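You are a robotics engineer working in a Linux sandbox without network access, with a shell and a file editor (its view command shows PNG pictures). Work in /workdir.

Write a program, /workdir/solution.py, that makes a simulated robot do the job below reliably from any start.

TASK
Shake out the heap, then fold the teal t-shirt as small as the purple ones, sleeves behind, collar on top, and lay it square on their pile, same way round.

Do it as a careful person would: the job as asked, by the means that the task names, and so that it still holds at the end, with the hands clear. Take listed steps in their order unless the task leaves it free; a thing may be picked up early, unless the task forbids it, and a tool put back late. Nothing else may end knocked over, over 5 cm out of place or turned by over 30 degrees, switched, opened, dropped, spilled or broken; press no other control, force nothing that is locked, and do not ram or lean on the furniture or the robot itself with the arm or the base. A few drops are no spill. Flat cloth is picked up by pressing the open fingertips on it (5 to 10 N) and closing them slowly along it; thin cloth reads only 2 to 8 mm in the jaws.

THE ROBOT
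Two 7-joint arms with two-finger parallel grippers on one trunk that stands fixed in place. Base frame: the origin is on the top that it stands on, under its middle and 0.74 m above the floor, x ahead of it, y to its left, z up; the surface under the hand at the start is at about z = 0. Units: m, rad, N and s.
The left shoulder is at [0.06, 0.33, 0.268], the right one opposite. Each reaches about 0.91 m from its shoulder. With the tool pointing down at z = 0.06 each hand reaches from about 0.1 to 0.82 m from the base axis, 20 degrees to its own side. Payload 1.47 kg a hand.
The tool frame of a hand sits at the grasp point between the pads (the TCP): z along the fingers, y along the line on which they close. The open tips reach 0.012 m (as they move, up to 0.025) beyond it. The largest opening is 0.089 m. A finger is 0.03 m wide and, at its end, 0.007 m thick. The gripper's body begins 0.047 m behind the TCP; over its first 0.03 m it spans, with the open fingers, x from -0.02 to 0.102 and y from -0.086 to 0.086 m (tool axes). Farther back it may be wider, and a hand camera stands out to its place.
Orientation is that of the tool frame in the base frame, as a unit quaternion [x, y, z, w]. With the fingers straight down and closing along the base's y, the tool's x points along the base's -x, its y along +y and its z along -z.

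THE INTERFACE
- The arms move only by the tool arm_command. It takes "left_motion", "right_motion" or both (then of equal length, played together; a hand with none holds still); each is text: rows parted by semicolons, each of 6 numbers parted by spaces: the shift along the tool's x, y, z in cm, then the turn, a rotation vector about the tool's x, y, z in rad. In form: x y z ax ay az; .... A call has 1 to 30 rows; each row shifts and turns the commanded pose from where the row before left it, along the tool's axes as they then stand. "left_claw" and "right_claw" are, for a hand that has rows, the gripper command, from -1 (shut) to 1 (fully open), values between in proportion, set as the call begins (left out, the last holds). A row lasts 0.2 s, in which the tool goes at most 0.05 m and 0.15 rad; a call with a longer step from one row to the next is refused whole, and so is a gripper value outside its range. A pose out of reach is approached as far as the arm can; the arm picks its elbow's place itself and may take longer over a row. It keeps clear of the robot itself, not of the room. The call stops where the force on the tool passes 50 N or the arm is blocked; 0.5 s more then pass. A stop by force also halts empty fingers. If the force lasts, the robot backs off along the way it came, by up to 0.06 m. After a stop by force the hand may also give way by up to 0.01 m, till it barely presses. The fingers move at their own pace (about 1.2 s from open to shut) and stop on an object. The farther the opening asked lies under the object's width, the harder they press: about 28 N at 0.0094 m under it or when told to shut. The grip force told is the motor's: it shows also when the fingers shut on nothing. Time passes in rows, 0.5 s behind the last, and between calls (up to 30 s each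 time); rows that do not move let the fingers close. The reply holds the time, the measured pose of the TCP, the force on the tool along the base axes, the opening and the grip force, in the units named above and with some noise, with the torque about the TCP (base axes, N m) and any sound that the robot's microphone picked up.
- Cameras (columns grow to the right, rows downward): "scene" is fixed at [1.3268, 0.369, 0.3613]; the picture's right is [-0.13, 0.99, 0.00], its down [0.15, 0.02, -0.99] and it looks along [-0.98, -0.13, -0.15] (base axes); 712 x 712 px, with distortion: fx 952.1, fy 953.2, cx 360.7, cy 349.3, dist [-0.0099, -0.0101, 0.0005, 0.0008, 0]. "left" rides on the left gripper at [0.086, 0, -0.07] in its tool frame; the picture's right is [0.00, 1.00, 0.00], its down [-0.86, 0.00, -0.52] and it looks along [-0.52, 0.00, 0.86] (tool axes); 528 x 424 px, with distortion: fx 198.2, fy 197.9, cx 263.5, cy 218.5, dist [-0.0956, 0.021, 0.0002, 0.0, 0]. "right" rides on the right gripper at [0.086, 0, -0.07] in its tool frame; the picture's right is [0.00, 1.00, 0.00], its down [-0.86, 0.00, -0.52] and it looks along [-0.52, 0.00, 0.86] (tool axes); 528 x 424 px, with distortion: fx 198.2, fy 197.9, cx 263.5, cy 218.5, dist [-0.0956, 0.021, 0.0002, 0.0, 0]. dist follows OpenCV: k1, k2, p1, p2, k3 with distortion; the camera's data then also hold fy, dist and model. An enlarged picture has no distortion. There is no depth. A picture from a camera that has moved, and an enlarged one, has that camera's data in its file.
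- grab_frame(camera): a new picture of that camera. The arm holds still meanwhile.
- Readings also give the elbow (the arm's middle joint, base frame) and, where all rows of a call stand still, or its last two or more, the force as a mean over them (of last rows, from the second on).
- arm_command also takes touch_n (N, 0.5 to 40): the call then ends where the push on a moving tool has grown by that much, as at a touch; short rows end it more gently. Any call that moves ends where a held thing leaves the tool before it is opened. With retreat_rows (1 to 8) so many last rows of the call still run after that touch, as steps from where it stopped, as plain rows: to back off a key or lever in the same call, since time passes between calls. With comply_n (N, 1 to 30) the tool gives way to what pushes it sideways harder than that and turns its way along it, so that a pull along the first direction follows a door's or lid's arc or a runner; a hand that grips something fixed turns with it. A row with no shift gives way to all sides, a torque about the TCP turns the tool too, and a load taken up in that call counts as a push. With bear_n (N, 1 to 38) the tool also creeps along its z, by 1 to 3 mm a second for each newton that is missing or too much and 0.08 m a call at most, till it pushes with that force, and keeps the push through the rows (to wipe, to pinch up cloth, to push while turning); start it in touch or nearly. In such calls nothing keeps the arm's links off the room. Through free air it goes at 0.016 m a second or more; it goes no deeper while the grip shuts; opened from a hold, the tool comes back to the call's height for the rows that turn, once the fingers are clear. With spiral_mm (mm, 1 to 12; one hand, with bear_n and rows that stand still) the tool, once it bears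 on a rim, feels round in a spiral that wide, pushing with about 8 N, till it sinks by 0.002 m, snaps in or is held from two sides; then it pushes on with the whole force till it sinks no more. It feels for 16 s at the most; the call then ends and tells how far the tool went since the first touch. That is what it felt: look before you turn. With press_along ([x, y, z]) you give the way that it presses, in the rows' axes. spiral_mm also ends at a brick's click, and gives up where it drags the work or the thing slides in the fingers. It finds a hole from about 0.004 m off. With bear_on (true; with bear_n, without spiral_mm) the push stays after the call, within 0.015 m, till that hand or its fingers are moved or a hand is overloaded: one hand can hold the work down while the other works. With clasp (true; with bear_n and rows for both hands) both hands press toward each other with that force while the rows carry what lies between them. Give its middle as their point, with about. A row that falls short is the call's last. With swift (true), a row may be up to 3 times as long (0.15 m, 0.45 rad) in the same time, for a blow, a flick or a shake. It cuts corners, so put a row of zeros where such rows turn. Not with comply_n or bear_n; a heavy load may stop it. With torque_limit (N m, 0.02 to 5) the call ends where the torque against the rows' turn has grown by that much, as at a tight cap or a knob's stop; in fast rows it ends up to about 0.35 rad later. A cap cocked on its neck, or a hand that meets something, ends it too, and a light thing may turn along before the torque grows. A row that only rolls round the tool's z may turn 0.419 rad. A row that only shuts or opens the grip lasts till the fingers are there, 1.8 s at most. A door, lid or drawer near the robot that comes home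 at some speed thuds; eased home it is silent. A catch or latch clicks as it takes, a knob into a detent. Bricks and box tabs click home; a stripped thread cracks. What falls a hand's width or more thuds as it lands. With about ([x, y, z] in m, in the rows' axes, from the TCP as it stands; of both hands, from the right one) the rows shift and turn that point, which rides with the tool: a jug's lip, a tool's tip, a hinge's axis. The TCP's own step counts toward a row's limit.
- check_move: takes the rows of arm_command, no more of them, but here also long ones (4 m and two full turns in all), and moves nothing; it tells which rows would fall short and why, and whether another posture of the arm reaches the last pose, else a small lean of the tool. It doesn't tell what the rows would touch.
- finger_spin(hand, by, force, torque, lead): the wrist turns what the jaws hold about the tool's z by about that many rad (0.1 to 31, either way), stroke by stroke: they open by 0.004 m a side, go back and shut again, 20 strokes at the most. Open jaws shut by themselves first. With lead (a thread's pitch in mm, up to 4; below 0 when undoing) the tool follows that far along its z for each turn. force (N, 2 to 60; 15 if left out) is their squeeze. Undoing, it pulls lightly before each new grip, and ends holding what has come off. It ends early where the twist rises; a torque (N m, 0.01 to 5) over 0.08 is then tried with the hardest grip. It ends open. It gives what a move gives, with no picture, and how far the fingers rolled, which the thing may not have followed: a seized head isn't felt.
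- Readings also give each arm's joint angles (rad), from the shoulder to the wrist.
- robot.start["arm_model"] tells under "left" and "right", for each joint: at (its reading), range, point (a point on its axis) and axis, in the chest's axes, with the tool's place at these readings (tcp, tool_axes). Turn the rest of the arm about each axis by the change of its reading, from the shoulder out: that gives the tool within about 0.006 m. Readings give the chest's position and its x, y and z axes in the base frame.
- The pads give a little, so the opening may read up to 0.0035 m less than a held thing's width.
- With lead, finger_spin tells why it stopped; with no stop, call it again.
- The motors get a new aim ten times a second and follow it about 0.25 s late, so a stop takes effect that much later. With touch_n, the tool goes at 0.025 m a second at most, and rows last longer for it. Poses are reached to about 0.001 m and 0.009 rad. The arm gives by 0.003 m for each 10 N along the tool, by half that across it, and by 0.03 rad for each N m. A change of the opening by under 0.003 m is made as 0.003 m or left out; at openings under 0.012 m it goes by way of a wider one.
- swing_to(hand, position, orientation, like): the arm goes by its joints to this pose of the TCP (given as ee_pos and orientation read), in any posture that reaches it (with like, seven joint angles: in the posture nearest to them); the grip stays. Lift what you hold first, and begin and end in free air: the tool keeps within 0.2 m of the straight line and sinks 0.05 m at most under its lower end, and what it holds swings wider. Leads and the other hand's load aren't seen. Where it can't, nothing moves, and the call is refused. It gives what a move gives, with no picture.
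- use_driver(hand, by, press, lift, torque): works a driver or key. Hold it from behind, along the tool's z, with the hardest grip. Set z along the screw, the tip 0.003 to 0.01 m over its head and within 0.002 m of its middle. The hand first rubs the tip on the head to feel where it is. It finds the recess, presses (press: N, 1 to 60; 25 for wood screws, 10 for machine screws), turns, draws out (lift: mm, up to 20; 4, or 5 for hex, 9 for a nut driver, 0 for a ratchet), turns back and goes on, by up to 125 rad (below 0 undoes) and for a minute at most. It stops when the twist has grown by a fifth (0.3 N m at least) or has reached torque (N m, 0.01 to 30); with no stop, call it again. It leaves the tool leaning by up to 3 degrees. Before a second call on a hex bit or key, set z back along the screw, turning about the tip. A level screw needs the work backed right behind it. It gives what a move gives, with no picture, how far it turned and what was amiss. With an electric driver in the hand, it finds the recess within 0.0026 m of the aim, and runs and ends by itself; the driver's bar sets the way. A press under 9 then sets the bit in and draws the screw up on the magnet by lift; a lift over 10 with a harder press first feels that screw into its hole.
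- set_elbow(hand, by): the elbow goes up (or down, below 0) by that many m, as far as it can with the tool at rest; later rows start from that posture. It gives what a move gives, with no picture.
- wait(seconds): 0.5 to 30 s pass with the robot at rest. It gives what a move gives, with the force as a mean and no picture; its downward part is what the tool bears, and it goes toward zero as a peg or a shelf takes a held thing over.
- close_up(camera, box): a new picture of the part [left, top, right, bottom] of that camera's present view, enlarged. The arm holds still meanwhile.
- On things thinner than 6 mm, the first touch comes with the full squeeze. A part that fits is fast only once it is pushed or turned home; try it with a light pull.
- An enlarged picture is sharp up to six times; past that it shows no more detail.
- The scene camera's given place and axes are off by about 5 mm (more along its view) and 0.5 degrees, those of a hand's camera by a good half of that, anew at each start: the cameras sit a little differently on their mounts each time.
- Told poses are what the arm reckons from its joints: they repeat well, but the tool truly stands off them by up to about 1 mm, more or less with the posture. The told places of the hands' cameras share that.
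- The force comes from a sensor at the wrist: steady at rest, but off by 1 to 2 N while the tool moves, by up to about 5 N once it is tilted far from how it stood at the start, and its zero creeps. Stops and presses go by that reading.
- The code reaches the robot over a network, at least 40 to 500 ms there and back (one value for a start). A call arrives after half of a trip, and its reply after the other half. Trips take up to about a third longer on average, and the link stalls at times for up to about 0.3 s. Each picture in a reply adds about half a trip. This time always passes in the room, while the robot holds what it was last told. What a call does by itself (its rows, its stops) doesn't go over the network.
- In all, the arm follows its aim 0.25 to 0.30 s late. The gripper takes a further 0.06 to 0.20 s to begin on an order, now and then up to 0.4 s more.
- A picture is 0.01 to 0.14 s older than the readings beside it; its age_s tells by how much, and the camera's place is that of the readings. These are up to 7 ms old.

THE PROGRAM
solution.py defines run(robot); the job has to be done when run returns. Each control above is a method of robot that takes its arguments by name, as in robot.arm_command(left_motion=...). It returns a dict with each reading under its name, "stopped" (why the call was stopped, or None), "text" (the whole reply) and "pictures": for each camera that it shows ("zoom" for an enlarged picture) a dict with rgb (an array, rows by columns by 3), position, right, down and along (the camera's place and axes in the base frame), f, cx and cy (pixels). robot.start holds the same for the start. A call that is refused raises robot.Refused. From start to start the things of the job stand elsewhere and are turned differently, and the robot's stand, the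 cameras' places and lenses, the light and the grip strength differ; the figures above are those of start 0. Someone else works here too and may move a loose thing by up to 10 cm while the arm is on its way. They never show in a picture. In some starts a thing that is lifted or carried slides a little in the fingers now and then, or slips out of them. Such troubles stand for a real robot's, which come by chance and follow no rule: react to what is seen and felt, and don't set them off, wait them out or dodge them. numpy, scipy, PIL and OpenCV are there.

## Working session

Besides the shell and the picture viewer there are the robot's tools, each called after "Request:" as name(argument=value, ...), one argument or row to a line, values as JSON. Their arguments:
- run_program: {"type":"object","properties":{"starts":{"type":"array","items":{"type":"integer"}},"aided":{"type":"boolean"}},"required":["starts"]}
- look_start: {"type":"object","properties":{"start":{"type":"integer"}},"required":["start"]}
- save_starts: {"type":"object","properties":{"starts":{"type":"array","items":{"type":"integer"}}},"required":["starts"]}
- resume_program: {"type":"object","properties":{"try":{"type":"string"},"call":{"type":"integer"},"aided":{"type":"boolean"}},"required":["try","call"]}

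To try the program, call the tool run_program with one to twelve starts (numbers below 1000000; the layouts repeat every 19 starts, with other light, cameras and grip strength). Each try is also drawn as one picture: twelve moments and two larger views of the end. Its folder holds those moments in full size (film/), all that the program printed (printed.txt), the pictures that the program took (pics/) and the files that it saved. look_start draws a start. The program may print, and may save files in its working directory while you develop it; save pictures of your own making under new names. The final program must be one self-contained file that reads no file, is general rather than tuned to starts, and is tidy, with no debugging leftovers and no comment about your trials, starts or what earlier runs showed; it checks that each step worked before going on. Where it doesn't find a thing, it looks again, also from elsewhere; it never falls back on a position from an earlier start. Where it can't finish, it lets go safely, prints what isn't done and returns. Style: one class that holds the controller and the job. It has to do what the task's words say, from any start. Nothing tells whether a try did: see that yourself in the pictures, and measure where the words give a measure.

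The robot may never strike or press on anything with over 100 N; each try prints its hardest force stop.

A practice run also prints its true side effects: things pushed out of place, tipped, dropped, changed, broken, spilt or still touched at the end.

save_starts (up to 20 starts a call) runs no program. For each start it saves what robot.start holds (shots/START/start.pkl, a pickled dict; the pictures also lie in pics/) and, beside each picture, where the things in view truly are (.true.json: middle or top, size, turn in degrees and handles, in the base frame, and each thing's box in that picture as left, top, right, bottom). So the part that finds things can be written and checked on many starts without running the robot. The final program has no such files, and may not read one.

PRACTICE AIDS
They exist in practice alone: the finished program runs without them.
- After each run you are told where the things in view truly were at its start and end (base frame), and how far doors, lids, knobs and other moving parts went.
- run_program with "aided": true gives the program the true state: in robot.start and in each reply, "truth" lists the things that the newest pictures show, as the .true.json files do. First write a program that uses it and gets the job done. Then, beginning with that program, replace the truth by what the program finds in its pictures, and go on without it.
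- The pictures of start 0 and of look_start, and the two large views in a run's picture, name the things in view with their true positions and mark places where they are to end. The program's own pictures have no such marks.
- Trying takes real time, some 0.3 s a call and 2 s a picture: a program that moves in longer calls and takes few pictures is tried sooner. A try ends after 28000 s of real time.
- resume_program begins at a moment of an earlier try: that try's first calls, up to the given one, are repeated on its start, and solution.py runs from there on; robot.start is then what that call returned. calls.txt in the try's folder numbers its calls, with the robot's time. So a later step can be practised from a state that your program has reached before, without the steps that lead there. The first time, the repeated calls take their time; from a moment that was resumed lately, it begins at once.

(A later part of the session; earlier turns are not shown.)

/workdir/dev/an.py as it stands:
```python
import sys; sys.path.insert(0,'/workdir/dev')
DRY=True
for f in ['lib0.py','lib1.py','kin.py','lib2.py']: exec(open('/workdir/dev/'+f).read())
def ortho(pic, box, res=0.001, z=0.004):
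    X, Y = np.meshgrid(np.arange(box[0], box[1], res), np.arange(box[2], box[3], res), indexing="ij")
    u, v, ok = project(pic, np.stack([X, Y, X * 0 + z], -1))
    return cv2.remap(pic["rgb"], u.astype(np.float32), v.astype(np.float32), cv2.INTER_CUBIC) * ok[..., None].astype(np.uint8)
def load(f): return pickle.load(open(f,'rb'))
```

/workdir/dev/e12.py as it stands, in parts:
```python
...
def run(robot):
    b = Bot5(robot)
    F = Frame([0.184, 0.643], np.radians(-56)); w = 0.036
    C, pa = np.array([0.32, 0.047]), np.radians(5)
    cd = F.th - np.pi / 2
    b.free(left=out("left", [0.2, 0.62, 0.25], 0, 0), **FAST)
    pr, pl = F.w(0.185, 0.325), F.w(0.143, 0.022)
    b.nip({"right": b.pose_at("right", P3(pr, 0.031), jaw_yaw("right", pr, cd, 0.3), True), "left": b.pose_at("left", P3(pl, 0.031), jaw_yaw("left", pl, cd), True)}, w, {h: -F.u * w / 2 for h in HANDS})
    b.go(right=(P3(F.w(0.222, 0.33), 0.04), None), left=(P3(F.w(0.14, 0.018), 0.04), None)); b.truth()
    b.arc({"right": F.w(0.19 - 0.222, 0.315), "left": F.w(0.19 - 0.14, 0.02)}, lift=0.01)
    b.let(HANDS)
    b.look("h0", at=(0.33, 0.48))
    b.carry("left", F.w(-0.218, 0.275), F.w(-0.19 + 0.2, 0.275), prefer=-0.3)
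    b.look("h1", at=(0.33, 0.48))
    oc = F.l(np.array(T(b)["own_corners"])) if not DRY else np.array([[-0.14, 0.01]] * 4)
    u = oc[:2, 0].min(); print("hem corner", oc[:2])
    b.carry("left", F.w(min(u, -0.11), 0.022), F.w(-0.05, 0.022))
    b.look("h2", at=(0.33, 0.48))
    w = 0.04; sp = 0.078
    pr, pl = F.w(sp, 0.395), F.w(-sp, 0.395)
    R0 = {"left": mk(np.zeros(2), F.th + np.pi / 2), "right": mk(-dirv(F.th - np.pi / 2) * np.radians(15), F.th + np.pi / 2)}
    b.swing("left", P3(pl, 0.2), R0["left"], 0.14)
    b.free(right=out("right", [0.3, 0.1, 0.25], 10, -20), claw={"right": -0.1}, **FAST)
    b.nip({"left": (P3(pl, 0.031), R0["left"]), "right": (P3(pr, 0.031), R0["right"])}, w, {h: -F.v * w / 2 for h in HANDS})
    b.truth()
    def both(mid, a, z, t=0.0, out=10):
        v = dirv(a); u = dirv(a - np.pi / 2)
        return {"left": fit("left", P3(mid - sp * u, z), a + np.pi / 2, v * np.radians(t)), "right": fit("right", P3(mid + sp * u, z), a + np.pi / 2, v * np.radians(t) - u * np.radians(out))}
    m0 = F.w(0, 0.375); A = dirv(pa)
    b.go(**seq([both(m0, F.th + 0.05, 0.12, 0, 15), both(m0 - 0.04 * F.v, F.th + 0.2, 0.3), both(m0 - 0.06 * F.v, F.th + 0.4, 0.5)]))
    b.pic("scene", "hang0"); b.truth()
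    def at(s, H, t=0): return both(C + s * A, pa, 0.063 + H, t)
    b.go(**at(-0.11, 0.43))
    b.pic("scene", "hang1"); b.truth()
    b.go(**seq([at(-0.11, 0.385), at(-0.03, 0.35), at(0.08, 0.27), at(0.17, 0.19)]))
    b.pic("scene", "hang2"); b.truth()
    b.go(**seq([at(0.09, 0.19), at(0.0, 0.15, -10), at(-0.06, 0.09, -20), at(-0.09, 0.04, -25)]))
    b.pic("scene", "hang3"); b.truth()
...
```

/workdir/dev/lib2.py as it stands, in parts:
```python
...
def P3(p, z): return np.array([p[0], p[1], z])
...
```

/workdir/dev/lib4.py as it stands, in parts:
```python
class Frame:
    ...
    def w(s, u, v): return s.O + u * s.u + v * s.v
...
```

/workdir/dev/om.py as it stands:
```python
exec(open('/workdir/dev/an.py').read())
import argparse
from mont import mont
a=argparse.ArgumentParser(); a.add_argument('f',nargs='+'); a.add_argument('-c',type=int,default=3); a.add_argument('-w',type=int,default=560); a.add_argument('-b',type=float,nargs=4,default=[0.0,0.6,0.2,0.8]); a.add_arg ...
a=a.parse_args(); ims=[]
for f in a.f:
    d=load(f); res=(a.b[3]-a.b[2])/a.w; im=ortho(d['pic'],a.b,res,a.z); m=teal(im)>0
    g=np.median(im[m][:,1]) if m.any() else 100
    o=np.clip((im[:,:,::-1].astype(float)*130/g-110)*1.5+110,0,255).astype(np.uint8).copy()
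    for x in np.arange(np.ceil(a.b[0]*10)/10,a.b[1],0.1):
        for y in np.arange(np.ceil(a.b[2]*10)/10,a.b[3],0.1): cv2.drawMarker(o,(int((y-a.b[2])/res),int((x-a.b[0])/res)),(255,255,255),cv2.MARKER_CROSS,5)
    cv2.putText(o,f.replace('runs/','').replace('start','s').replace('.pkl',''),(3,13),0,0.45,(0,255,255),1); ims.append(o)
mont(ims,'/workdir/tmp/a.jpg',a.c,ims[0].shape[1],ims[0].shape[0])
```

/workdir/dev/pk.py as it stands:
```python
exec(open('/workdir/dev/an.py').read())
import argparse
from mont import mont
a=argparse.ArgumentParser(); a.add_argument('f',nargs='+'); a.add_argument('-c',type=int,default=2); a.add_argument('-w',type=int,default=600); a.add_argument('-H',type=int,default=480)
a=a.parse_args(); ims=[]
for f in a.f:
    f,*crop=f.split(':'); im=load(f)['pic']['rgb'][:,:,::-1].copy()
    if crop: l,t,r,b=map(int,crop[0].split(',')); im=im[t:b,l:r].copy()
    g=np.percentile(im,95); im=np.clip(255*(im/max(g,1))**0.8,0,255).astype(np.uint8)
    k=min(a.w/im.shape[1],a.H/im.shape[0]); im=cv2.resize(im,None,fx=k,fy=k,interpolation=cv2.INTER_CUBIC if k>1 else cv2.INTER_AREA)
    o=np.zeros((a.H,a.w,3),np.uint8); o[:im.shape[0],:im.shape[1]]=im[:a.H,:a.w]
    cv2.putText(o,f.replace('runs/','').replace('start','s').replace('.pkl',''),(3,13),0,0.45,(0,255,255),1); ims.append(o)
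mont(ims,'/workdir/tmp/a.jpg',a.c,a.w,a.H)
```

```bash
cd /workdir; R=runs/014_start0; cat $R/log.txt | cut -c1-250; python3 dev/om.py $R/v_h0.pkl $R/v_h1.pkl $R/v_h2.pkl -c 3 -w 500 -b 0.0 0.6 0.2 0.8; cp tmp/a.jpg tmp/b.jpg; python3 dev/pk.py $R/v_hang0.pkl $R/v_hang1.pkl $R/v_hang2.pkl $R/v_hang3.pkl $R/v_end.pkl $R/v_ends.pkl -c 3 -w 500 -H 500
```

```text
#1 t=102.4 rt=1.0/1 l p=[0.2   0.62  0.249] F=[ 0.4 -0.2  0. ] w=0.0888 q=[-1.58 -0.57  0.38  2.46  0.22  1.22 -0.2 ]
#2 t=106.2 rt=2.5/4 l p=[0.077 0.545 0.102] F=[ 0.5 -0.1 -0.4] w=0.0360 q=[-0.67 -0.79 -1.04  2.81 -0.49  1.16  0.98]
#2 t=106.2 rt=2.5/4 r p=[0.216 0.27  0.102] F=[-0.3  0.2 -0.1] w=0.0360 q=[ 1.09  0.66  0.3   1.51 -0.21  1.01 -0.72]
#3 t=107.2 rt=1.6/5 l p=[0.078 0.545 0.032] F=[ 0.5  0.  -0.1] w=0.0360 q=[-0.46 -0.55 -1.35  2.86 -0.54  0.83  0.92]
#3 t=107.2 rt=1.6/5 r p=[0.212 0.27  0.032] F=[0.8 0.1 0.4] w=0.0360 q=[ 1.11  0.76  0.27  1.56 -0.25  0.86 -0.7 ]
#4 t=108.2 rt=3.6/9 r p=[0.212 0.27  0.027] F=[-0.1 -0.5  2.4] w=0.0360 q=[ 1.11  0.77  0.27  1.56 -0.26  0.85 -0.69]
#4 t=108.2 rt=3.6/9 l p=[0.079 0.545 0.029] F=[1.1 0.3 9.2] w=0.0369 q=[-0.46 -0.55 -1.36  2.88 -0.55  0.8   0.92]
#5 t=109.8 rt=7.7/16 r p=[0.227 0.282 0.027] F=[-1.6 -0.4  6.2] w=0.0036 q=[ 1.1   0.81  0.27  1.49 -0.26  0.87 -0.72]
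#5 t=109.8 rt=7.7/16 l p=[0.094 0.555 0.03 ] F=[-0.6 -0.4  4.1] w=0.0039 q=[-0.36 -0.52 -1.39  2.85 -0.49  0.78  0.94]
#6 t=111.7 rt=7.0/23 l p=[0.077 0.549 0.038] F=[ 0.7 -0.5  0. ] w=0.0039 q=[-0.49 -0.57 -1.32  2.86 -0.53  0.85  0.92]
#6 t=111.7 rt=7.0/23 r p=[0.201 0.259 0.028] F=[0.3 0.6 0.4] w=0.0036 q=[ 1.1   0.73  0.28  1.63 -0.26  0.81 -0.67] SHORT 0.025
   TRUTH {'centre': [0.286, 0.476, 0.005], 'corners': [[0.537, 0.498, 0.01], [0.298, 0.731, 0.004], [0.049, 0.591, 0.016], [0.195, 0.257, 0.001]], 'top_z': 0.029, 'own_corners': [[0.057, 0.594, 0.023], [0.298, 0.731, 0.004], [0.543, 0.522, 0.007], [0
#7 t=114.4 rt=10.6/34 l p=[0.155 0.599 0.035] F=[-0.2 -0.9  4.1] w=0.0039 q=[-0.35 -0.27 -1.01  2.88 -0.54  0.46  1.31]
#7 t=114.4 rt=10.6/34 r p=[0.386 0.4   0.034] F=[-0.5  0.7  0. ] w=0.0036 q=[ 1.02  1.1   0.16  1.21 -0.4   0.19 -0.75]
#8 t=116.7 rt=8.4/43 l p=[0.154 0.599 0.034] F=[0.2 0.2 0.1] w=0.0300 q=[-0.35 -0.27 -1.02  2.88 -0.54  0.46  1.3 ]
#8 t=116.7 rt=8.4/43 r p=[0.387 0.401 0.035] F=[0.2 0.  2.1] w=0.0297 q=[ 1.02  1.1   0.16  1.2  -0.4   0.19 -0.75]
#9 t=118.5 rt=3.7/46 l p=[0.154 0.599 0.114] F=[ 0.1 -0.1 -0.3] w=0.0300 q=[-0.51 -0.62 -0.78  2.81 -0.56  0.88  1.36]
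#9 t=118.5 rt=3.7/46 r p=[0.366 0.356 0.098] F=[ 0.1  0.  -0.4] w=0.0297 q=[ 1.    0.8   0.16  1.56 -0.43  0.14 -0.7 ]
#10 t=121.1 rt=1.2/47 r p=[ 0.419 -0.101  0.349] F=[ 0.2  0.  -0.5] w=0.0297 q=[ 0.47 -0.32  0.09  2.07  0.03  1.22 -0.03]
#11 t=122.9 rt=1.7/49 l p=[0.33  0.48  0.421] F=[0.4 0.3 0.5] w=0.0888 q=[ 0.21 -0.78 -0.39  2.12 -0.35  1.57  0.37]
#12 pic h0 rt=0.6 (425, 528, 3)
   TRUTH {'centre': [0.314, 0.5, 0.007], 'corners': [[0.547, 0.52, 0.008], [0.298, 0.731, 0.004], [0.09, 0.613, 0.01], [0.346, 0.317, 0.002]], 'top_z': 0.036, 'own_corners': [[0.144, 0.665, 0.007], [0.298, 0.731, 0.004], [0.54, 0.514, 0.007], [0.39, 
#13 t=126.1 rt=1.5/51 l p=[0.517 0.538 0.101] F=[0.3 0.  0.1] w=0.0360 q=[ 0.38  0.41 -0.86  2.06  0.42  0.85 -1.7 ]
#14 t=127.9 rt=3.3/55 l p=[0.52  0.537 0.031] F=[0.6 0.  0.1] w=0.0360 q=[ 0.27  0.56 -0.71  2.08  0.57  0.7  -1.8 ]
#15 t=128.9 rt=3.7/58 l p=[0.52  0.536 0.027] F=[ 0.5 -0.3  3.9] w=0.0360 q=[ 0.26  0.56 -0.7   2.08  0.57  0.7  -1.8 ]
#16 t=130.5 rt=5.5/64 l p=[0.507 0.527 0.027] F=[1.1 0.8 5.3] w=0.0015 q=[ 0.3   0.52 -0.72  2.15  0.56  0.66 -1.79]
#17 t=132.7 rt=8.2/72 l p=[0.328 0.407 0.034] F=[-0.2  0.4  1.5] w=0.0015 q=[ 0.48 -0.26 -0.87  2.9  -0.46  0.45 -0.94]
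#18 t=133.9 rt=4.7/77 l p=[0.328 0.407 0.034] F=[0.5 0.2 0.5] w=0.0297 q=[ 0.47 -0.26 -0.87  2.9  -0.46  0.45 -0.94]
#19 t=134.9 rt=3.2/80 l p=[0.329 0.408 0.114] F=[0.2 0.4 0.2] w=0.0297 q=[ 0.37 -0.61 -0.71  2.83 -0.51  0.87 -0.87]
#20 t=135.8 rt=1.6/82 r p=[ 0.42 -0.1   0.35] F=[ 0.   0.2 -0.3] w=0.0297 q=[ 0.46 -0.32  0.09  2.06  0.03  1.22 -0.03]
#21 t=137.5 rt=0.8/82 l p=[0.33 0.48 0.42] F=[0.  0.1 0.2] w=0.0888 q=[-0.05 -0.73 -0.26  2.13 -0.22  1.52  0.24]
#22 pic h1 rt=0.8 (425, 528, 3)
   TRUTH {'centre': [0.299, 0.49, 0.009], 'corners': [[0.468, 0.374, 0.006], [0.289, 0.722, 0.01], [0.09, 0.613, 0.01], [0.34, 0.313, 0.002]], 'top_z': 0.035, 'own_corners': [[0.144, 0.665, 0.007], [0.284, 0.721, 0.021], [0.337, 0.383, 0.029], [0.387
hem corner [[ 0.021 -0.041]
 [-0.127 -0.009]]
#23 t=139.4 rt=0.9/84 l p=[0.302 0.697 0.101] F=[ 0.2 -0.6  0.6] w=0.0357 q=[-0.45  0.11 -0.54  2.33  0.09  0.73  1.11]
#24 t=140.6 rt=1.9/86 l p=[0.301 0.695 0.03 ] F=[0.3 0.1 0.1] w=0.0357 q=[-0.49  0.29 -0.48  2.37  0.26  0.53  0.99]
#25 t=141.6 rt=2.9/89 l p=[0.301 0.695 0.027] F=[-0.1 -1.3  4.4] w=0.0360 q=[-0.5   0.3  -0.47  2.36  0.27  0.52  0.98]
#26 t=143.2 rt=5.5/94 l p=[0.288 0.686 0.027] F=[ 1.6 -0.3  5.7] w=0.0036 q=[-0.49  0.26 -0.48  2.42  0.26  0.49  0.97]
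#27 t=145.4 rt=8.8/103 l p=[0.236 0.651 0.033] F=[ 0.4 -0.1  1.4] w=0.0036 q=[-0.47  0.09 -0.58  2.62  0.11  0.45  1.02]
#28 t=146.6 rt=4.9/108 l p=[0.236 0.651 0.032] F=[ 0.1 -0.1  0.4] w=0.0297 q=[-0.47  0.09 -0.58  2.62  0.12  0.44  1.01]
#29 t=147.6 rt=3.4/111 l p=[0.236 0.651 0.112] F=[ 0.3 -0.1  0.1] w=0.0297 q=[-0.48 -0.19 -0.6   2.58 -0.16  0.73  1.22]
#30 t=148.4 rt=0.5/112 r p=[ 0.42 -0.1   0.35] F=[ 0.  -0.1 -0.3] w=0.0297 q=[ 0.46 -0.32  0.09  2.06  0.03  1.22 -0.03]
#31 t=150.2 rt=0.8/113 l p=[0.331 0.479 0.419] F=[ 0.4 -0.5 -0.2] w=0.0888 q=[-0.01 -0.74 -0.27  2.14 -0.25  1.52  0.26]
#32 pic h2 rt=0.9 (425, 528, 3)
   TRUTH {'centre': [0.297, 0.49, 0.009], 'corners': [[0.468, 0.374, 0.006], [0.253, 0.7, 0.009], [0.09, 0.619, 0.01], [0.34, 0.313, 0.002]], 'top_z': 0.035, 'own_corners': [[0.144, 0.671, 0.006], [0.217, 0.666, 0.033], [0.337, 0.383, 0.029], [0.387,
swing [ 1.28  -0.541 -1.211  2.271 -0.558  1.144  0.969]
#33 t=152.6 rt=1.2/115 l p=[0.47  0.359 0.2  ] F=[ 0.1  0.1 -0.1] w=0.0888 q=[ 1.23 -0.48 -1.18  2.28 -0.5   1.11  0.92]
#34 t=154.6 rt=1.6/117 r p=[0.302 0.099 0.251] F=[ 0.2 -0.3 -0.1] w=0.0396 q=[ 0.65 -0.08  0.4   2.1   0.04  0.93  0.32]
#35 t=157.2 rt=1.2/118 l p=[0.469 0.36  0.102] F=[ 0.1 -0.3  0.1] w=0.0399 q=[ 1.54 -0.34 -1.61  2.41 -0.49  0.79  0.89]
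#35 t=157.2 rt=1.2/118 r p=[0.339 0.273 0.102] F=[ 0.5 -0.2 -0.1] w=0.0396 q=[ 0.95  0.67  0.28  1.56 -0.45  0.77  0.86]
#36 t=158.4 rt=1.9/120 l p=[0.47  0.359 0.031] F=[ 0.3 -0.3  0.4] w=0.0399 q=[ 1.94 -0.44 -2.06  2.43 -0.71  0.61  1.03]
#36 t=158.4 rt=1.9/120 r p=[0.34  0.272 0.03 ] F=[ 0.4  0.2 -0.5] w=0.0396 q=[ 0.98  0.78  0.22  1.58 -0.51  0.61  0.93]
#37 t=159.6 rt=3.6/123 l p=[0.47  0.359 0.027] F=[-0.9  0.6  6. ] w=0.0405 q=[ 1.96 -0.45 -2.09  2.42 -0.73  0.61  1.05]
#37 t=159.6 rt=3.6/123 r p=[0.342 0.273 0.027] F=[-0.5 -1.8  4.2] w=0.0399 q=[ 0.98  0.79  0.22  1.57 -0.51  0.61  0.93]
#38 t=161.2 rt=5.4/129 l p=[0.459 0.376 0.028] F=[-0.6 -0.3  6. ] w=0.0015 q=[ 1.88 -0.42 -2.05  2.46 -0.71  0.59  1.  ]
#38 t=161.2 rt=5.4/129 r p=[0.332 0.29  0.028] F=[-0.2 -3.7  6.3] w=0.0000 q=[ 1.01  0.83  0.22  1.51 -0.51  0.65  0.93]
   TRUTH {'centre': [0.297, 0.49, 0.009], 'corners': [[0.47, 0.383, 0.001], [0.253, 0.7, 0.009], [0.09, 0.619, 0.01], [0.34, 0.313, 0.002]], 'top_z': 0.035, 'own_corners': [[0.144, 0.671, 0.006], [0.216, 0.666, 0.032], [0.337, 0.382, 0.029], [0.387, 
#39 t=165.3 rt=14.3/143 l p=[0.404 0.446 0.498] F=[ 0.3 -0.2 -0.6] w=0.0015 q=[ 0.88 -0.4  -0.82  1.46 -0.32  1.95  0.99]
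#39 t=165.3 rt=14.3/143 r p=[0.318 0.315 0.495] F=[0.  0.4 0.1] w=0.0000 q=[ 0.79  0.25  0.48  1.39 -0.25  0.7   0.35] SHORT 0.005
#40 pic hang0 rt=1.5 (712, 712, 3)
   TRUTH {'centre': [0.398, 0.426, 0.234], 'corners': [[0.469, 0.394, 0.146], [0.426, 0.491, 0.294], [0.362, 0.482, 0.04], [0.349, 0.364, 0.137]], 'top_z': 0.481, 'own_corners': [[0.372, 0.408, 0.002], [0.439, 0.427, 0.059], [0.348, 0.452, 0.318], [0
#41 t=167.8 rt=6.8/151 l p=[0.203 0.115 0.493] F=[ 0.1 -0.7 -0.9] w=0.0015 q=[ 0.68 -0.57  0.16  1.76  0.09  1.94  2.51]
#41 t=167.8 rt=6.8/151 r p=[ 0.217 -0.04   0.493] F=[-0.6  0.2 -0.6] w=0.0000 q=[ 0.64 -0.49  0.21  1.75  0.23  1.74 -0.78]
#42 pic hang1 rt=1.7 (712, 712, 3)
   TRUTH {'centre': [0.201, 0.096, 0.228], 'corners': [[0.25, 0.031, 0.136], [0.255, 0.124, 0.131], [0.147, 0.129, 0.045], [0.159, 0.037, 0.123]], 'top_z': 0.474, 'own_corners': [[0.193, 0.145, 0.011], [0.262, 0.113, 0.055], [0.153, 0.065, 0.319], [0
#43 t=171.5 rt=13.5/167 l p=[0.484 0.139 0.253] F=[ 0.   0.  -0.2] w=0.0015 q=[ 0.52 -0.03 -0.09  2.   -0.    1.17  2.08]
#43 t=171.5 rt=13.5/167 r p=[ 0.496 -0.017  0.254] F=[ 0.2  0.2 -0.7] w=0.0000 q=[ 0.51  0.15  0.06  1.81  0.16  1.11 -1.15]
#44 pic hang2 rt=1.6 (712, 712, 3)
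   TRUTH {'centre': [0.324, 0.094, 0.089], 'corners': [[0.507, 0.12, 0.2], [0.507, 0.12, 0.2], [0.154, 0.132, 0.017], [0.209, 0.009, 0.049]], 'top_z': 0.234, 'own_corners': [[0.193, 0.145, 0.011], [0.265, 0.131, 0.056], [0.371, 0.087, 0.121], [0.282,
#45 t=174.9 rt=13.2/181 l p=[0.224 0.117 0.103] F=[0.7 0.4 1. ] w=0.0015 q=[ 0.7  -0.22 -0.01  2.66  0.35  1.05  2.12]
#45 t=174.9 rt=13.2/181 r p=[ 0.238 -0.039  0.103] F=[ 0.4 -0.3 -0.1] w=0.0000 q=[ 0.63 -0.05  0.16  2.5   0.51  0.99 -1.21]
#46 pic hang3 rt=1.8 (712, 712, 3)
   TRUTH {'centre': [0.284, 0.093, 0.066], 'corners': [[0.373, 0.037, 0.067], [0.353, 0.163, 0.054], [0.151, 0.131, 0.009], [0.214, 0.001, 0.052]], 'top_z': 0.114, 'own_corners': [[0.193, 0.145, 0.01], [0.261, 0.13, 0.054], [0.341, 0.103, 0.066], [0.
#47 t=176.6 rt=6.7/190 l p=[0.224 0.117 0.103] F=[-0.1  0.5  0.9] w=0.0297 q=[ 0.7  -0.22 -0.01  2.66  0.35  1.05  2.12]
#47 t=176.6 rt=6.7/190 r p=[ 0.238 -0.039  0.103] F=[ 0.6 -0.2  0. ] w=0.0300 q=[ 0.63 -0.05  0.16  2.5   0.51  0.99 -1.21]
#48 t=178.2 rt=5.9/196 l p=[0.223 0.117 0.263] F=[0.3 0.  0. ] w=0.0297 q=[ 0.7  -0.76  0.16  2.57  0.12  1.32  2.46]
#48 t=178.2 rt=5.9/196 r p=[ 0.238 -0.039  0.263] F=[ 0.1  0.2 -0.7] w=0.0300 q=[ 0.66 -0.59  0.24  2.49  0.29  1.12 -0.9 ]
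#49 t=180.0 rt=2.5/198 l p=[0.402 0.399 0.35 ] F=[ 0.1 -0.4 -0.2] w=0.0297 q=[ 0.81 -0.81 -0.65  2.23 -0.54  1.46  0.52]
#50 t=181.3 rt=0.6/199 r p=[0.32  0.046 0.361] F=[ 0.1 -0.2 -0.5] w=0.0888 q=[ 0.44 -0.27  0.45  1.97  0.15  1.21 -0.11]
#51 pic end rt=0.9 (425, 528, 3)
   TRUTH {'centre': [0.29, 0.094, 0.065], 'corners': [[0.378, 0.036, 0.068], [0.355, 0.167, 0.073], [0.151, 0.132, 0.011], [0.214, 0.001, 0.052]], 'top_z': 0.108, 'own_corners': [[0.193, 0.145, 0.01], [0.262, 0.13, 0.054], [0.344, 0.103, 0.067], [0.2
#52 pic ends rt=0.9 (712, 712, 3)
```

View /workdir/tmp/b.jpg

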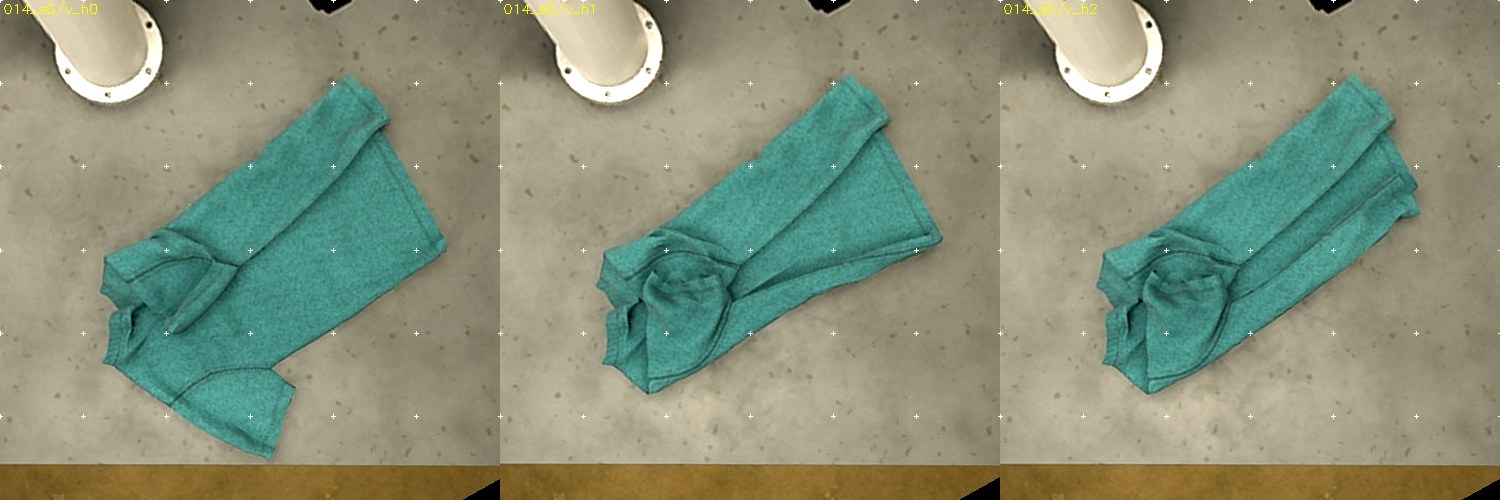

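View /workdir/tmp/a.jpg

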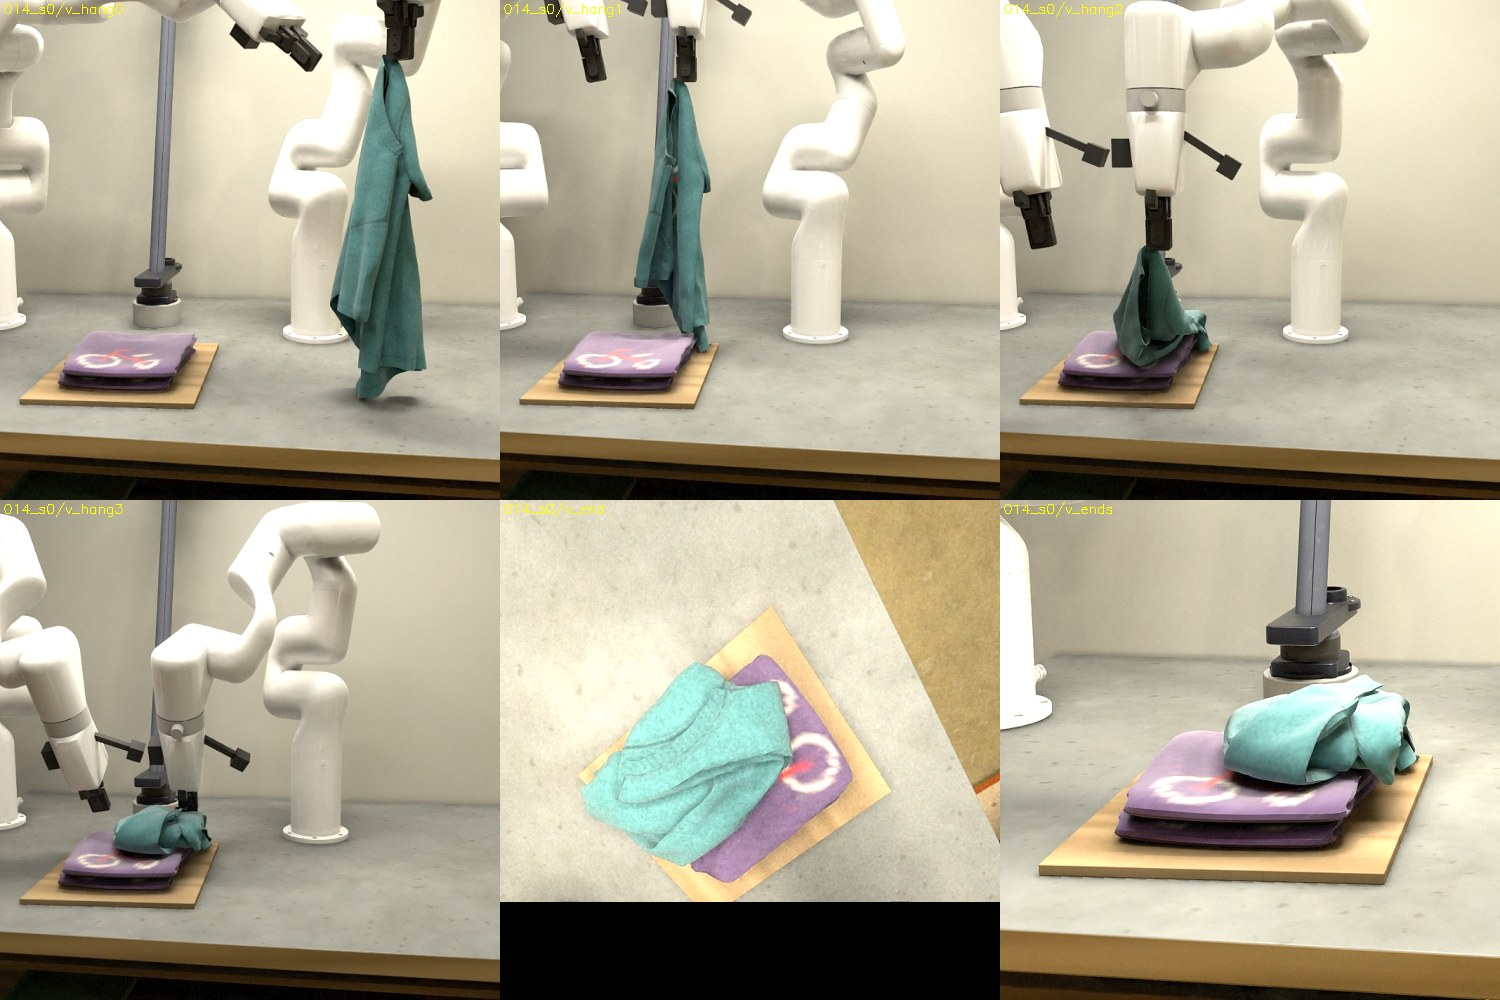

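```bash
cd /workdir/dev; grep -n close_up ../runs/014_start0/calls.txt; python3 - <<'EOF'
s=open('e12.py').read()
i=s.index("    cd = F.th"); j=s.index("    w = 0.04; sp")
s=s[:i]+s[j:]
s=s.replace("sp = 0.078","sp = 0.064").replace("pr, pl = F.w(sp, 0.395), F.w(-sp, 0.395)","pr, pl = F.w(0.05, 0.352), F.w(-0.075, 0.368)").replace("np.radians(15), F.th","np.radians(22), F.th").replace("out=10","out=22").replace("0.12, 0, 15","0.12, 0, 22").replace("m0 = F.w(0, 0.375)","m0 = F.w(-0.012, 0.34)")
s=s.replace("0.063 + H, t)","0.063 + H - 0.03 * H / 0.39, t)").replace("P3(mid + sp * u, z)","P3(mid + sp * u, z - 0.012 * (z > 0.2))")
open('e13.py','w').write(s)
EOF
./mk.sh model.py lib1.py kin.py lib2.py lib3.py lib4.py e13.py; python3 fake.py 0 runs/014_start0/v_h2.pkl 2>&1 | grep -v TRUTH | grep  -E '!!!!|SHORT|Trace|Error|ends' | cut -c1-170
```

```text
59:59 100.3 s close_up
71:71 123.0 s close_up
81:81 137.5 s close_up
91:91 150.3 s close_up
110:110 181.4 s close_up
111:111 181.5 s close_up
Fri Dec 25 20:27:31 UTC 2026
      [right rows 10 minelbowx -0.10 err 0.000 dq 0.27 elbow [-0.07 -0.39  0.53] wrist [ 0.17 -0.17  0.66]] !!!!
      [right rows 9 minelbowx -0.11 err 0.000 dq 0.15 elbow [ 0.14 -0.29  0.55] wrist [ 0.43 -0.12  0.45]] !!!!
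#20 pic ends rt=0.0 (712, 712, 3)
```

Request:
resume_program(
  try="014_start0",
  call=91,
  aided=true,
)

```text
start 0: the program ran to its end; ended at 180 s after 20 calls; force stops 0; side effects: none; picture: runs/015_start0/film.png
truly, at the start (base frame, m): teal painting t-shirt middle [0.326, 0.416, 0.032], its own corners (two of the hem, then the upper outer ends) [[0.259, 0.417, 0.002], [0.313, 0.42, 0.001], [0.369, 0.322, 0.001], [0.268, 0.497, 0.001]], the middle of its top edge [0.421, 0.394, 0.002], 21% lying open; folded purple t-shirt middle [0.32, 0.047, 0.04], turned 95.0 degrees; folded purple t-shirt middle [0.308, 0.04, 0.019], turned 92.0 degrees; t-shirt board middle [0.315, 0.042, 0.005], turned 93.0 degrees
truly, at the end (base frame, m): teal painting t-shirt middle [0.288, 0.066, 0.062], its own corners (two of the hem, then the upper outer ends) [[0.244, 0.147, 0.027], [0.198, 0.199, 0.003], [0.261, 0.007, 0.064], [0.407, -0.058, 0.025]], the middle of its top edge [0.192, 0.006, 0.042], 30% lying open; folded purple t-shirt middle [0.32, 0.047, 0.04], turned 95.0 degrees; folded purple t-shirt middle [0.308, 0.04, 0.019], turned 92.0 degrees; t-shirt board middle [0.315, 0.042, 0.005], turned 93.0 degrees
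```

```bash
cd /workdir; R=runs/015_start0; cat $R/log.txt | cut -c1-330; python3 dev/pk.py $R/v_hang0.pkl $R/v_hang1.pkl $R/v_hang2.pkl $R/v_hang3.pkl $R/v_end.pkl $R/v_ends.pkl -c 3 -w 500 -H 500
```

```text
swing [ 1.124 -0.548 -1.121  2.324 -0.543  1.139  0.908]
#1 t=152.4 rt=1.1/1 l p=[0.453 0.38  0.199] F=[0.5 0.  0.6] w=0.0888 q=[ 1.07 -0.49 -1.08  2.33 -0.48  1.11  0.86]
#2 t=154.4 rt=1.6/3 r p=[0.302 0.098 0.251] F=[ 0.6 -0.4 -0.2] w=0.0396 q=[ 0.65 -0.07  0.4   2.1   0.03  0.93  0.33]
#3 t=157.0 rt=1.2/4 l p=[0.452 0.38  0.101] F=[ 0.4 -0.2 -0.1] w=0.0399 q=[ 1.32 -0.3  -1.46  2.47 -0.44  0.76  0.8 ]
#3 t=157.0 rt=1.2/4 r p=[0.337 0.324 0.101] F=[ 0.7  0.1 -0.3] w=0.0396 q=[ 1.05  0.77  0.23  1.41 -0.57  0.73  0.98]
#4 t=158.2 rt=2.3/6 l p=[0.452 0.38  0.031] F=[0.2 0.  0.3] w=0.0399 q=[ 1.86 -0.36 -2.05  2.49 -0.62  0.57  0.92]
#4 t=158.2 rt=2.3/6 r p=[0.339 0.323 0.031] F=[ 0.4 -0.1  0.4] w=0.0396 q=[ 1.07  0.89  0.18  1.41 -0.62  0.61  1.04]
#5 t=159.2 rt=3.4/10 l p=[0.452 0.38  0.028] F=[0.  0.4 4.8] w=0.0405 q=[ 1.89 -0.38 -2.08  2.48 -0.64  0.56  0.93]
#5 t=159.2 rt=3.4/10 r p=[0.341 0.327 0.03 ] F=[-1.5 -1.4  5.2] w=0.0399 q=[ 1.07  0.9   0.18  1.4  -0.62  0.6   1.04]
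#6 t=161.0 rt=8.3/18 l p=[0.442 0.397 0.028] F=[-0.3  0.2 10.7] w=0.0045 q=[ 1.8  -0.35 -2.05  2.52 -0.63  0.55  0.88]
#6 t=161.0 rt=8.3/18 r p=[0.331 0.343 0.03 ] F=[-0.5 -2.3  7.3] w=0.0024 q=[ 1.11  0.94  0.17  1.32 -0.61  0.64  1.05]
   TRUTH {'centre': [0.297, 0.491, 0.009], 'corners': [[0.459, 0.409, 0.0], [0.253, 0.7, 0.009], [0.09, 0.619, 0.01], [0.305, 0.329, 0.007]], 'top_z': 0.035, 'own_corners': [[0.144, 0.671, 0.006], [0.216, 0.666, 0.032], [0.337, 0.383, 0.028], [0.387, 0.405, 0.013]], 'lies_open': 0.45, 'neck': [0.368, 0.357, 0.005]}
#7 t=164.2 rt=15.7/34 l p=[0.386 0.471 0.496] F=[ 0.4 -0.3 -0.1] w=0.0039 q=[ 0.75 -0.42 -0.77  1.5  -0.31  1.95  0.91]
#7 t=164.2 rt=15.7/34 r p=[0.315 0.365 0.481] F=[-0.1  0.2 -0.8] w=0.0024 q=[ 0.89  0.37  0.44  1.33 -0.45  0.56  0.5 ] SHORT 0.007
#8 pic hang0 rt=1.7 (712, 712, 3)
   TRUTH {'centre': [0.353, 0.426, 0.287], 'corners': [[0.417, 0.481, 0.091], [0.393, 0.52, 0.091], [0.273, 0.385, 0.258], [0.29, 0.342, 0.254]], 'top_z': 0.488, 'own_corners': [[0.371, 0.396, 0.046], [0.342, 0.501, 0.095], [0.31, 0.409, 0.417], [0.276, 0.402, 0.267]], 'lies_open': 0.1, 'neck': [0.345, 0.392, 0.476]}
#9 t=167.7 rt=13.5/49 l p=[0.205 0.101 0.461] F=[ 0.4 -0.2 -0.1] w=0.0039 q=[ 0.53 -0.61  0.26  1.87  0.15  1.86  2.45]
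#9 t=167.7 rt=13.5/49 r p=[ 0.218 -0.027  0.446] F=[ 0.1  0.4 -0.6] w=0.0024 q=[ 0.66 -0.66  0.14  2.08  0.39  1.46 -0.87]
#10 pic hang1 rt=1.6 (712, 712, 3)
   TRUTH {'centre': [0.213, 0.063, 0.247], 'corners': [[0.277, 0.16, 0.044], [0.188, 0.148, 0.055], [0.189, -0.051, 0.201], [0.225, -0.041, 0.262]], 'top_z': 0.454, 'own_corners': [[0.246, 0.15, 0.035], [0.165, 0.1, 0.056], [0.198, 0.008, 0.374], [0.169, -0.004, 0.221]], 'lies_open': 0.13, 'neck': [0.222, 0.013, 0.424]}
#11 t=170.2 rt=10.9/61 l p=[0.484 0.125 0.238] F=[ 0.1 -0.2  0.3] w=0.0039 q=[0.36 0.   0.09 2.01 0.   1.13 2.1 ]
#11 t=170.2 rt=10.9/61 r p=[ 0.496 -0.002  0.229] F=[0.2 0.2 0. ] w=0.0024 q=[ 0.55  0.14 -0.03  1.94  0.44  0.94 -1.37]
#12 pic hang2 rt=1.6 (712, 712, 3)
   TRUTH {'centre': [0.371, 0.072, 0.098], 'corners': [[0.524, 0.089, 0.216], [0.196, 0.176, 0.03], [0.188, 0.097, 0.038], [0.498, -0.018, 0.201]], 'top_z': 0.231, 'own_corners': [[0.245, 0.147, 0.028], [0.191, 0.172, 0.04], [0.464, 0.031, 0.157], [0.372, -0.05, 0.058]], 'lies_open': 0.36, 'neck': [0.5, 0.038, 0.205]}
#13 t=173.6 rt=17.4/80 l p=[0.224 0.103 0.1  ] F=[0.6 0.3 0.9] w=0.0039 q=[ 0.58 -0.19  0.14  2.64  0.4   1.04  2.11]
#13 t=173.6 rt=17.4/80 r p=[ 0.236 -0.025  0.099] F=[ 0.5  0.2 -0.2] w=0.0024 q=[ 0.69 -0.07  0.07  2.57  0.76  0.91 -1.47]
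#14 pic hang3 rt=1.8 (712, 712, 3)
   TRUTH {'centre': [0.288, 0.066, 0.063], 'corners': [[0.405, -0.059, 0.027], [0.358, 0.158, 0.048], [0.196, 0.199, 0.012], [0.228, -0.042, 0.073]], 'top_z': 0.101, 'own_corners': [[0.243, 0.147, 0.028], [0.198, 0.199, 0.003], [0.26, 0.007, 0.064], [0.405, -0.059, 0.027]], 'lies_open': 0.28, 'neck': [0.227, 0.015, 0.078]}
#15 t=175.3 rt=7.7/90 l p=[0.224 0.103 0.1  ] F=[0.2 0.3 0.7] w=0.0300 q=[ 0.58 -0.18  0.15  2.63  0.39  1.04  2.12]
#15 t=175.3 rt=7.7/90 r p=[ 0.236 -0.025  0.099] F=[0.3 0.1 0. ] w=0.0303 q=[ 0.69 -0.07  0.07  2.57  0.76  0.91 -1.47]
#16 t=177.0 rt=7.0/97 l p=[0.225 0.103 0.248] F=[ 0.3 -0.2  0.1] w=0.0300 q=[ 0.6  -0.72  0.28  2.57  0.2   1.27  2.4 ]
#16 t=177.0 rt=7.0/97 r p=[ 0.235 -0.024  0.235] F=[ 0.   0.3 -0.8] w=0.0303 q=[ 0.69 -0.64  0.21  2.66  0.51  0.9  -1.06]
#17 t=178.6 rt=1.8/99 l p=[0.401 0.4   0.35 ] F=[ 0.4  0.2 -0.2] w=0.0300 q=[ 0.64 -0.74 -0.57  2.25 -0.44  1.4   0.41]
#18 t=180.1 rt=0.7/99 r p=[0.32  0.046 0.36 ] F=[ 0.   0.  -0.2] w=0.0888 q=[ 0.39 -0.29  0.49  1.98  0.16  1.2  -0.13]
#19 pic end rt=0.9 (425, 528, 3)
   TRUTH {'centre': [0.288, 0.066, 0.062], 'corners': [[0.407, -0.058, 0.025], [0.359, 0.158, 0.047], [0.196, 0.196, 0.012], [0.216, -0.04, 0.066]], 'top_z': 0.098, 'own_corners': [[0.244, 0.147, 0.027], [0.198, 0.199, 0.003], [0.261, 0.007, 0.064], [0.407, -0.058, 0.025]], 'lies_open': 0.3, 'neck': [0.192, 0.006, 0.042]}
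#20 pic ends rt=1.1 (712, 712, 3)
```

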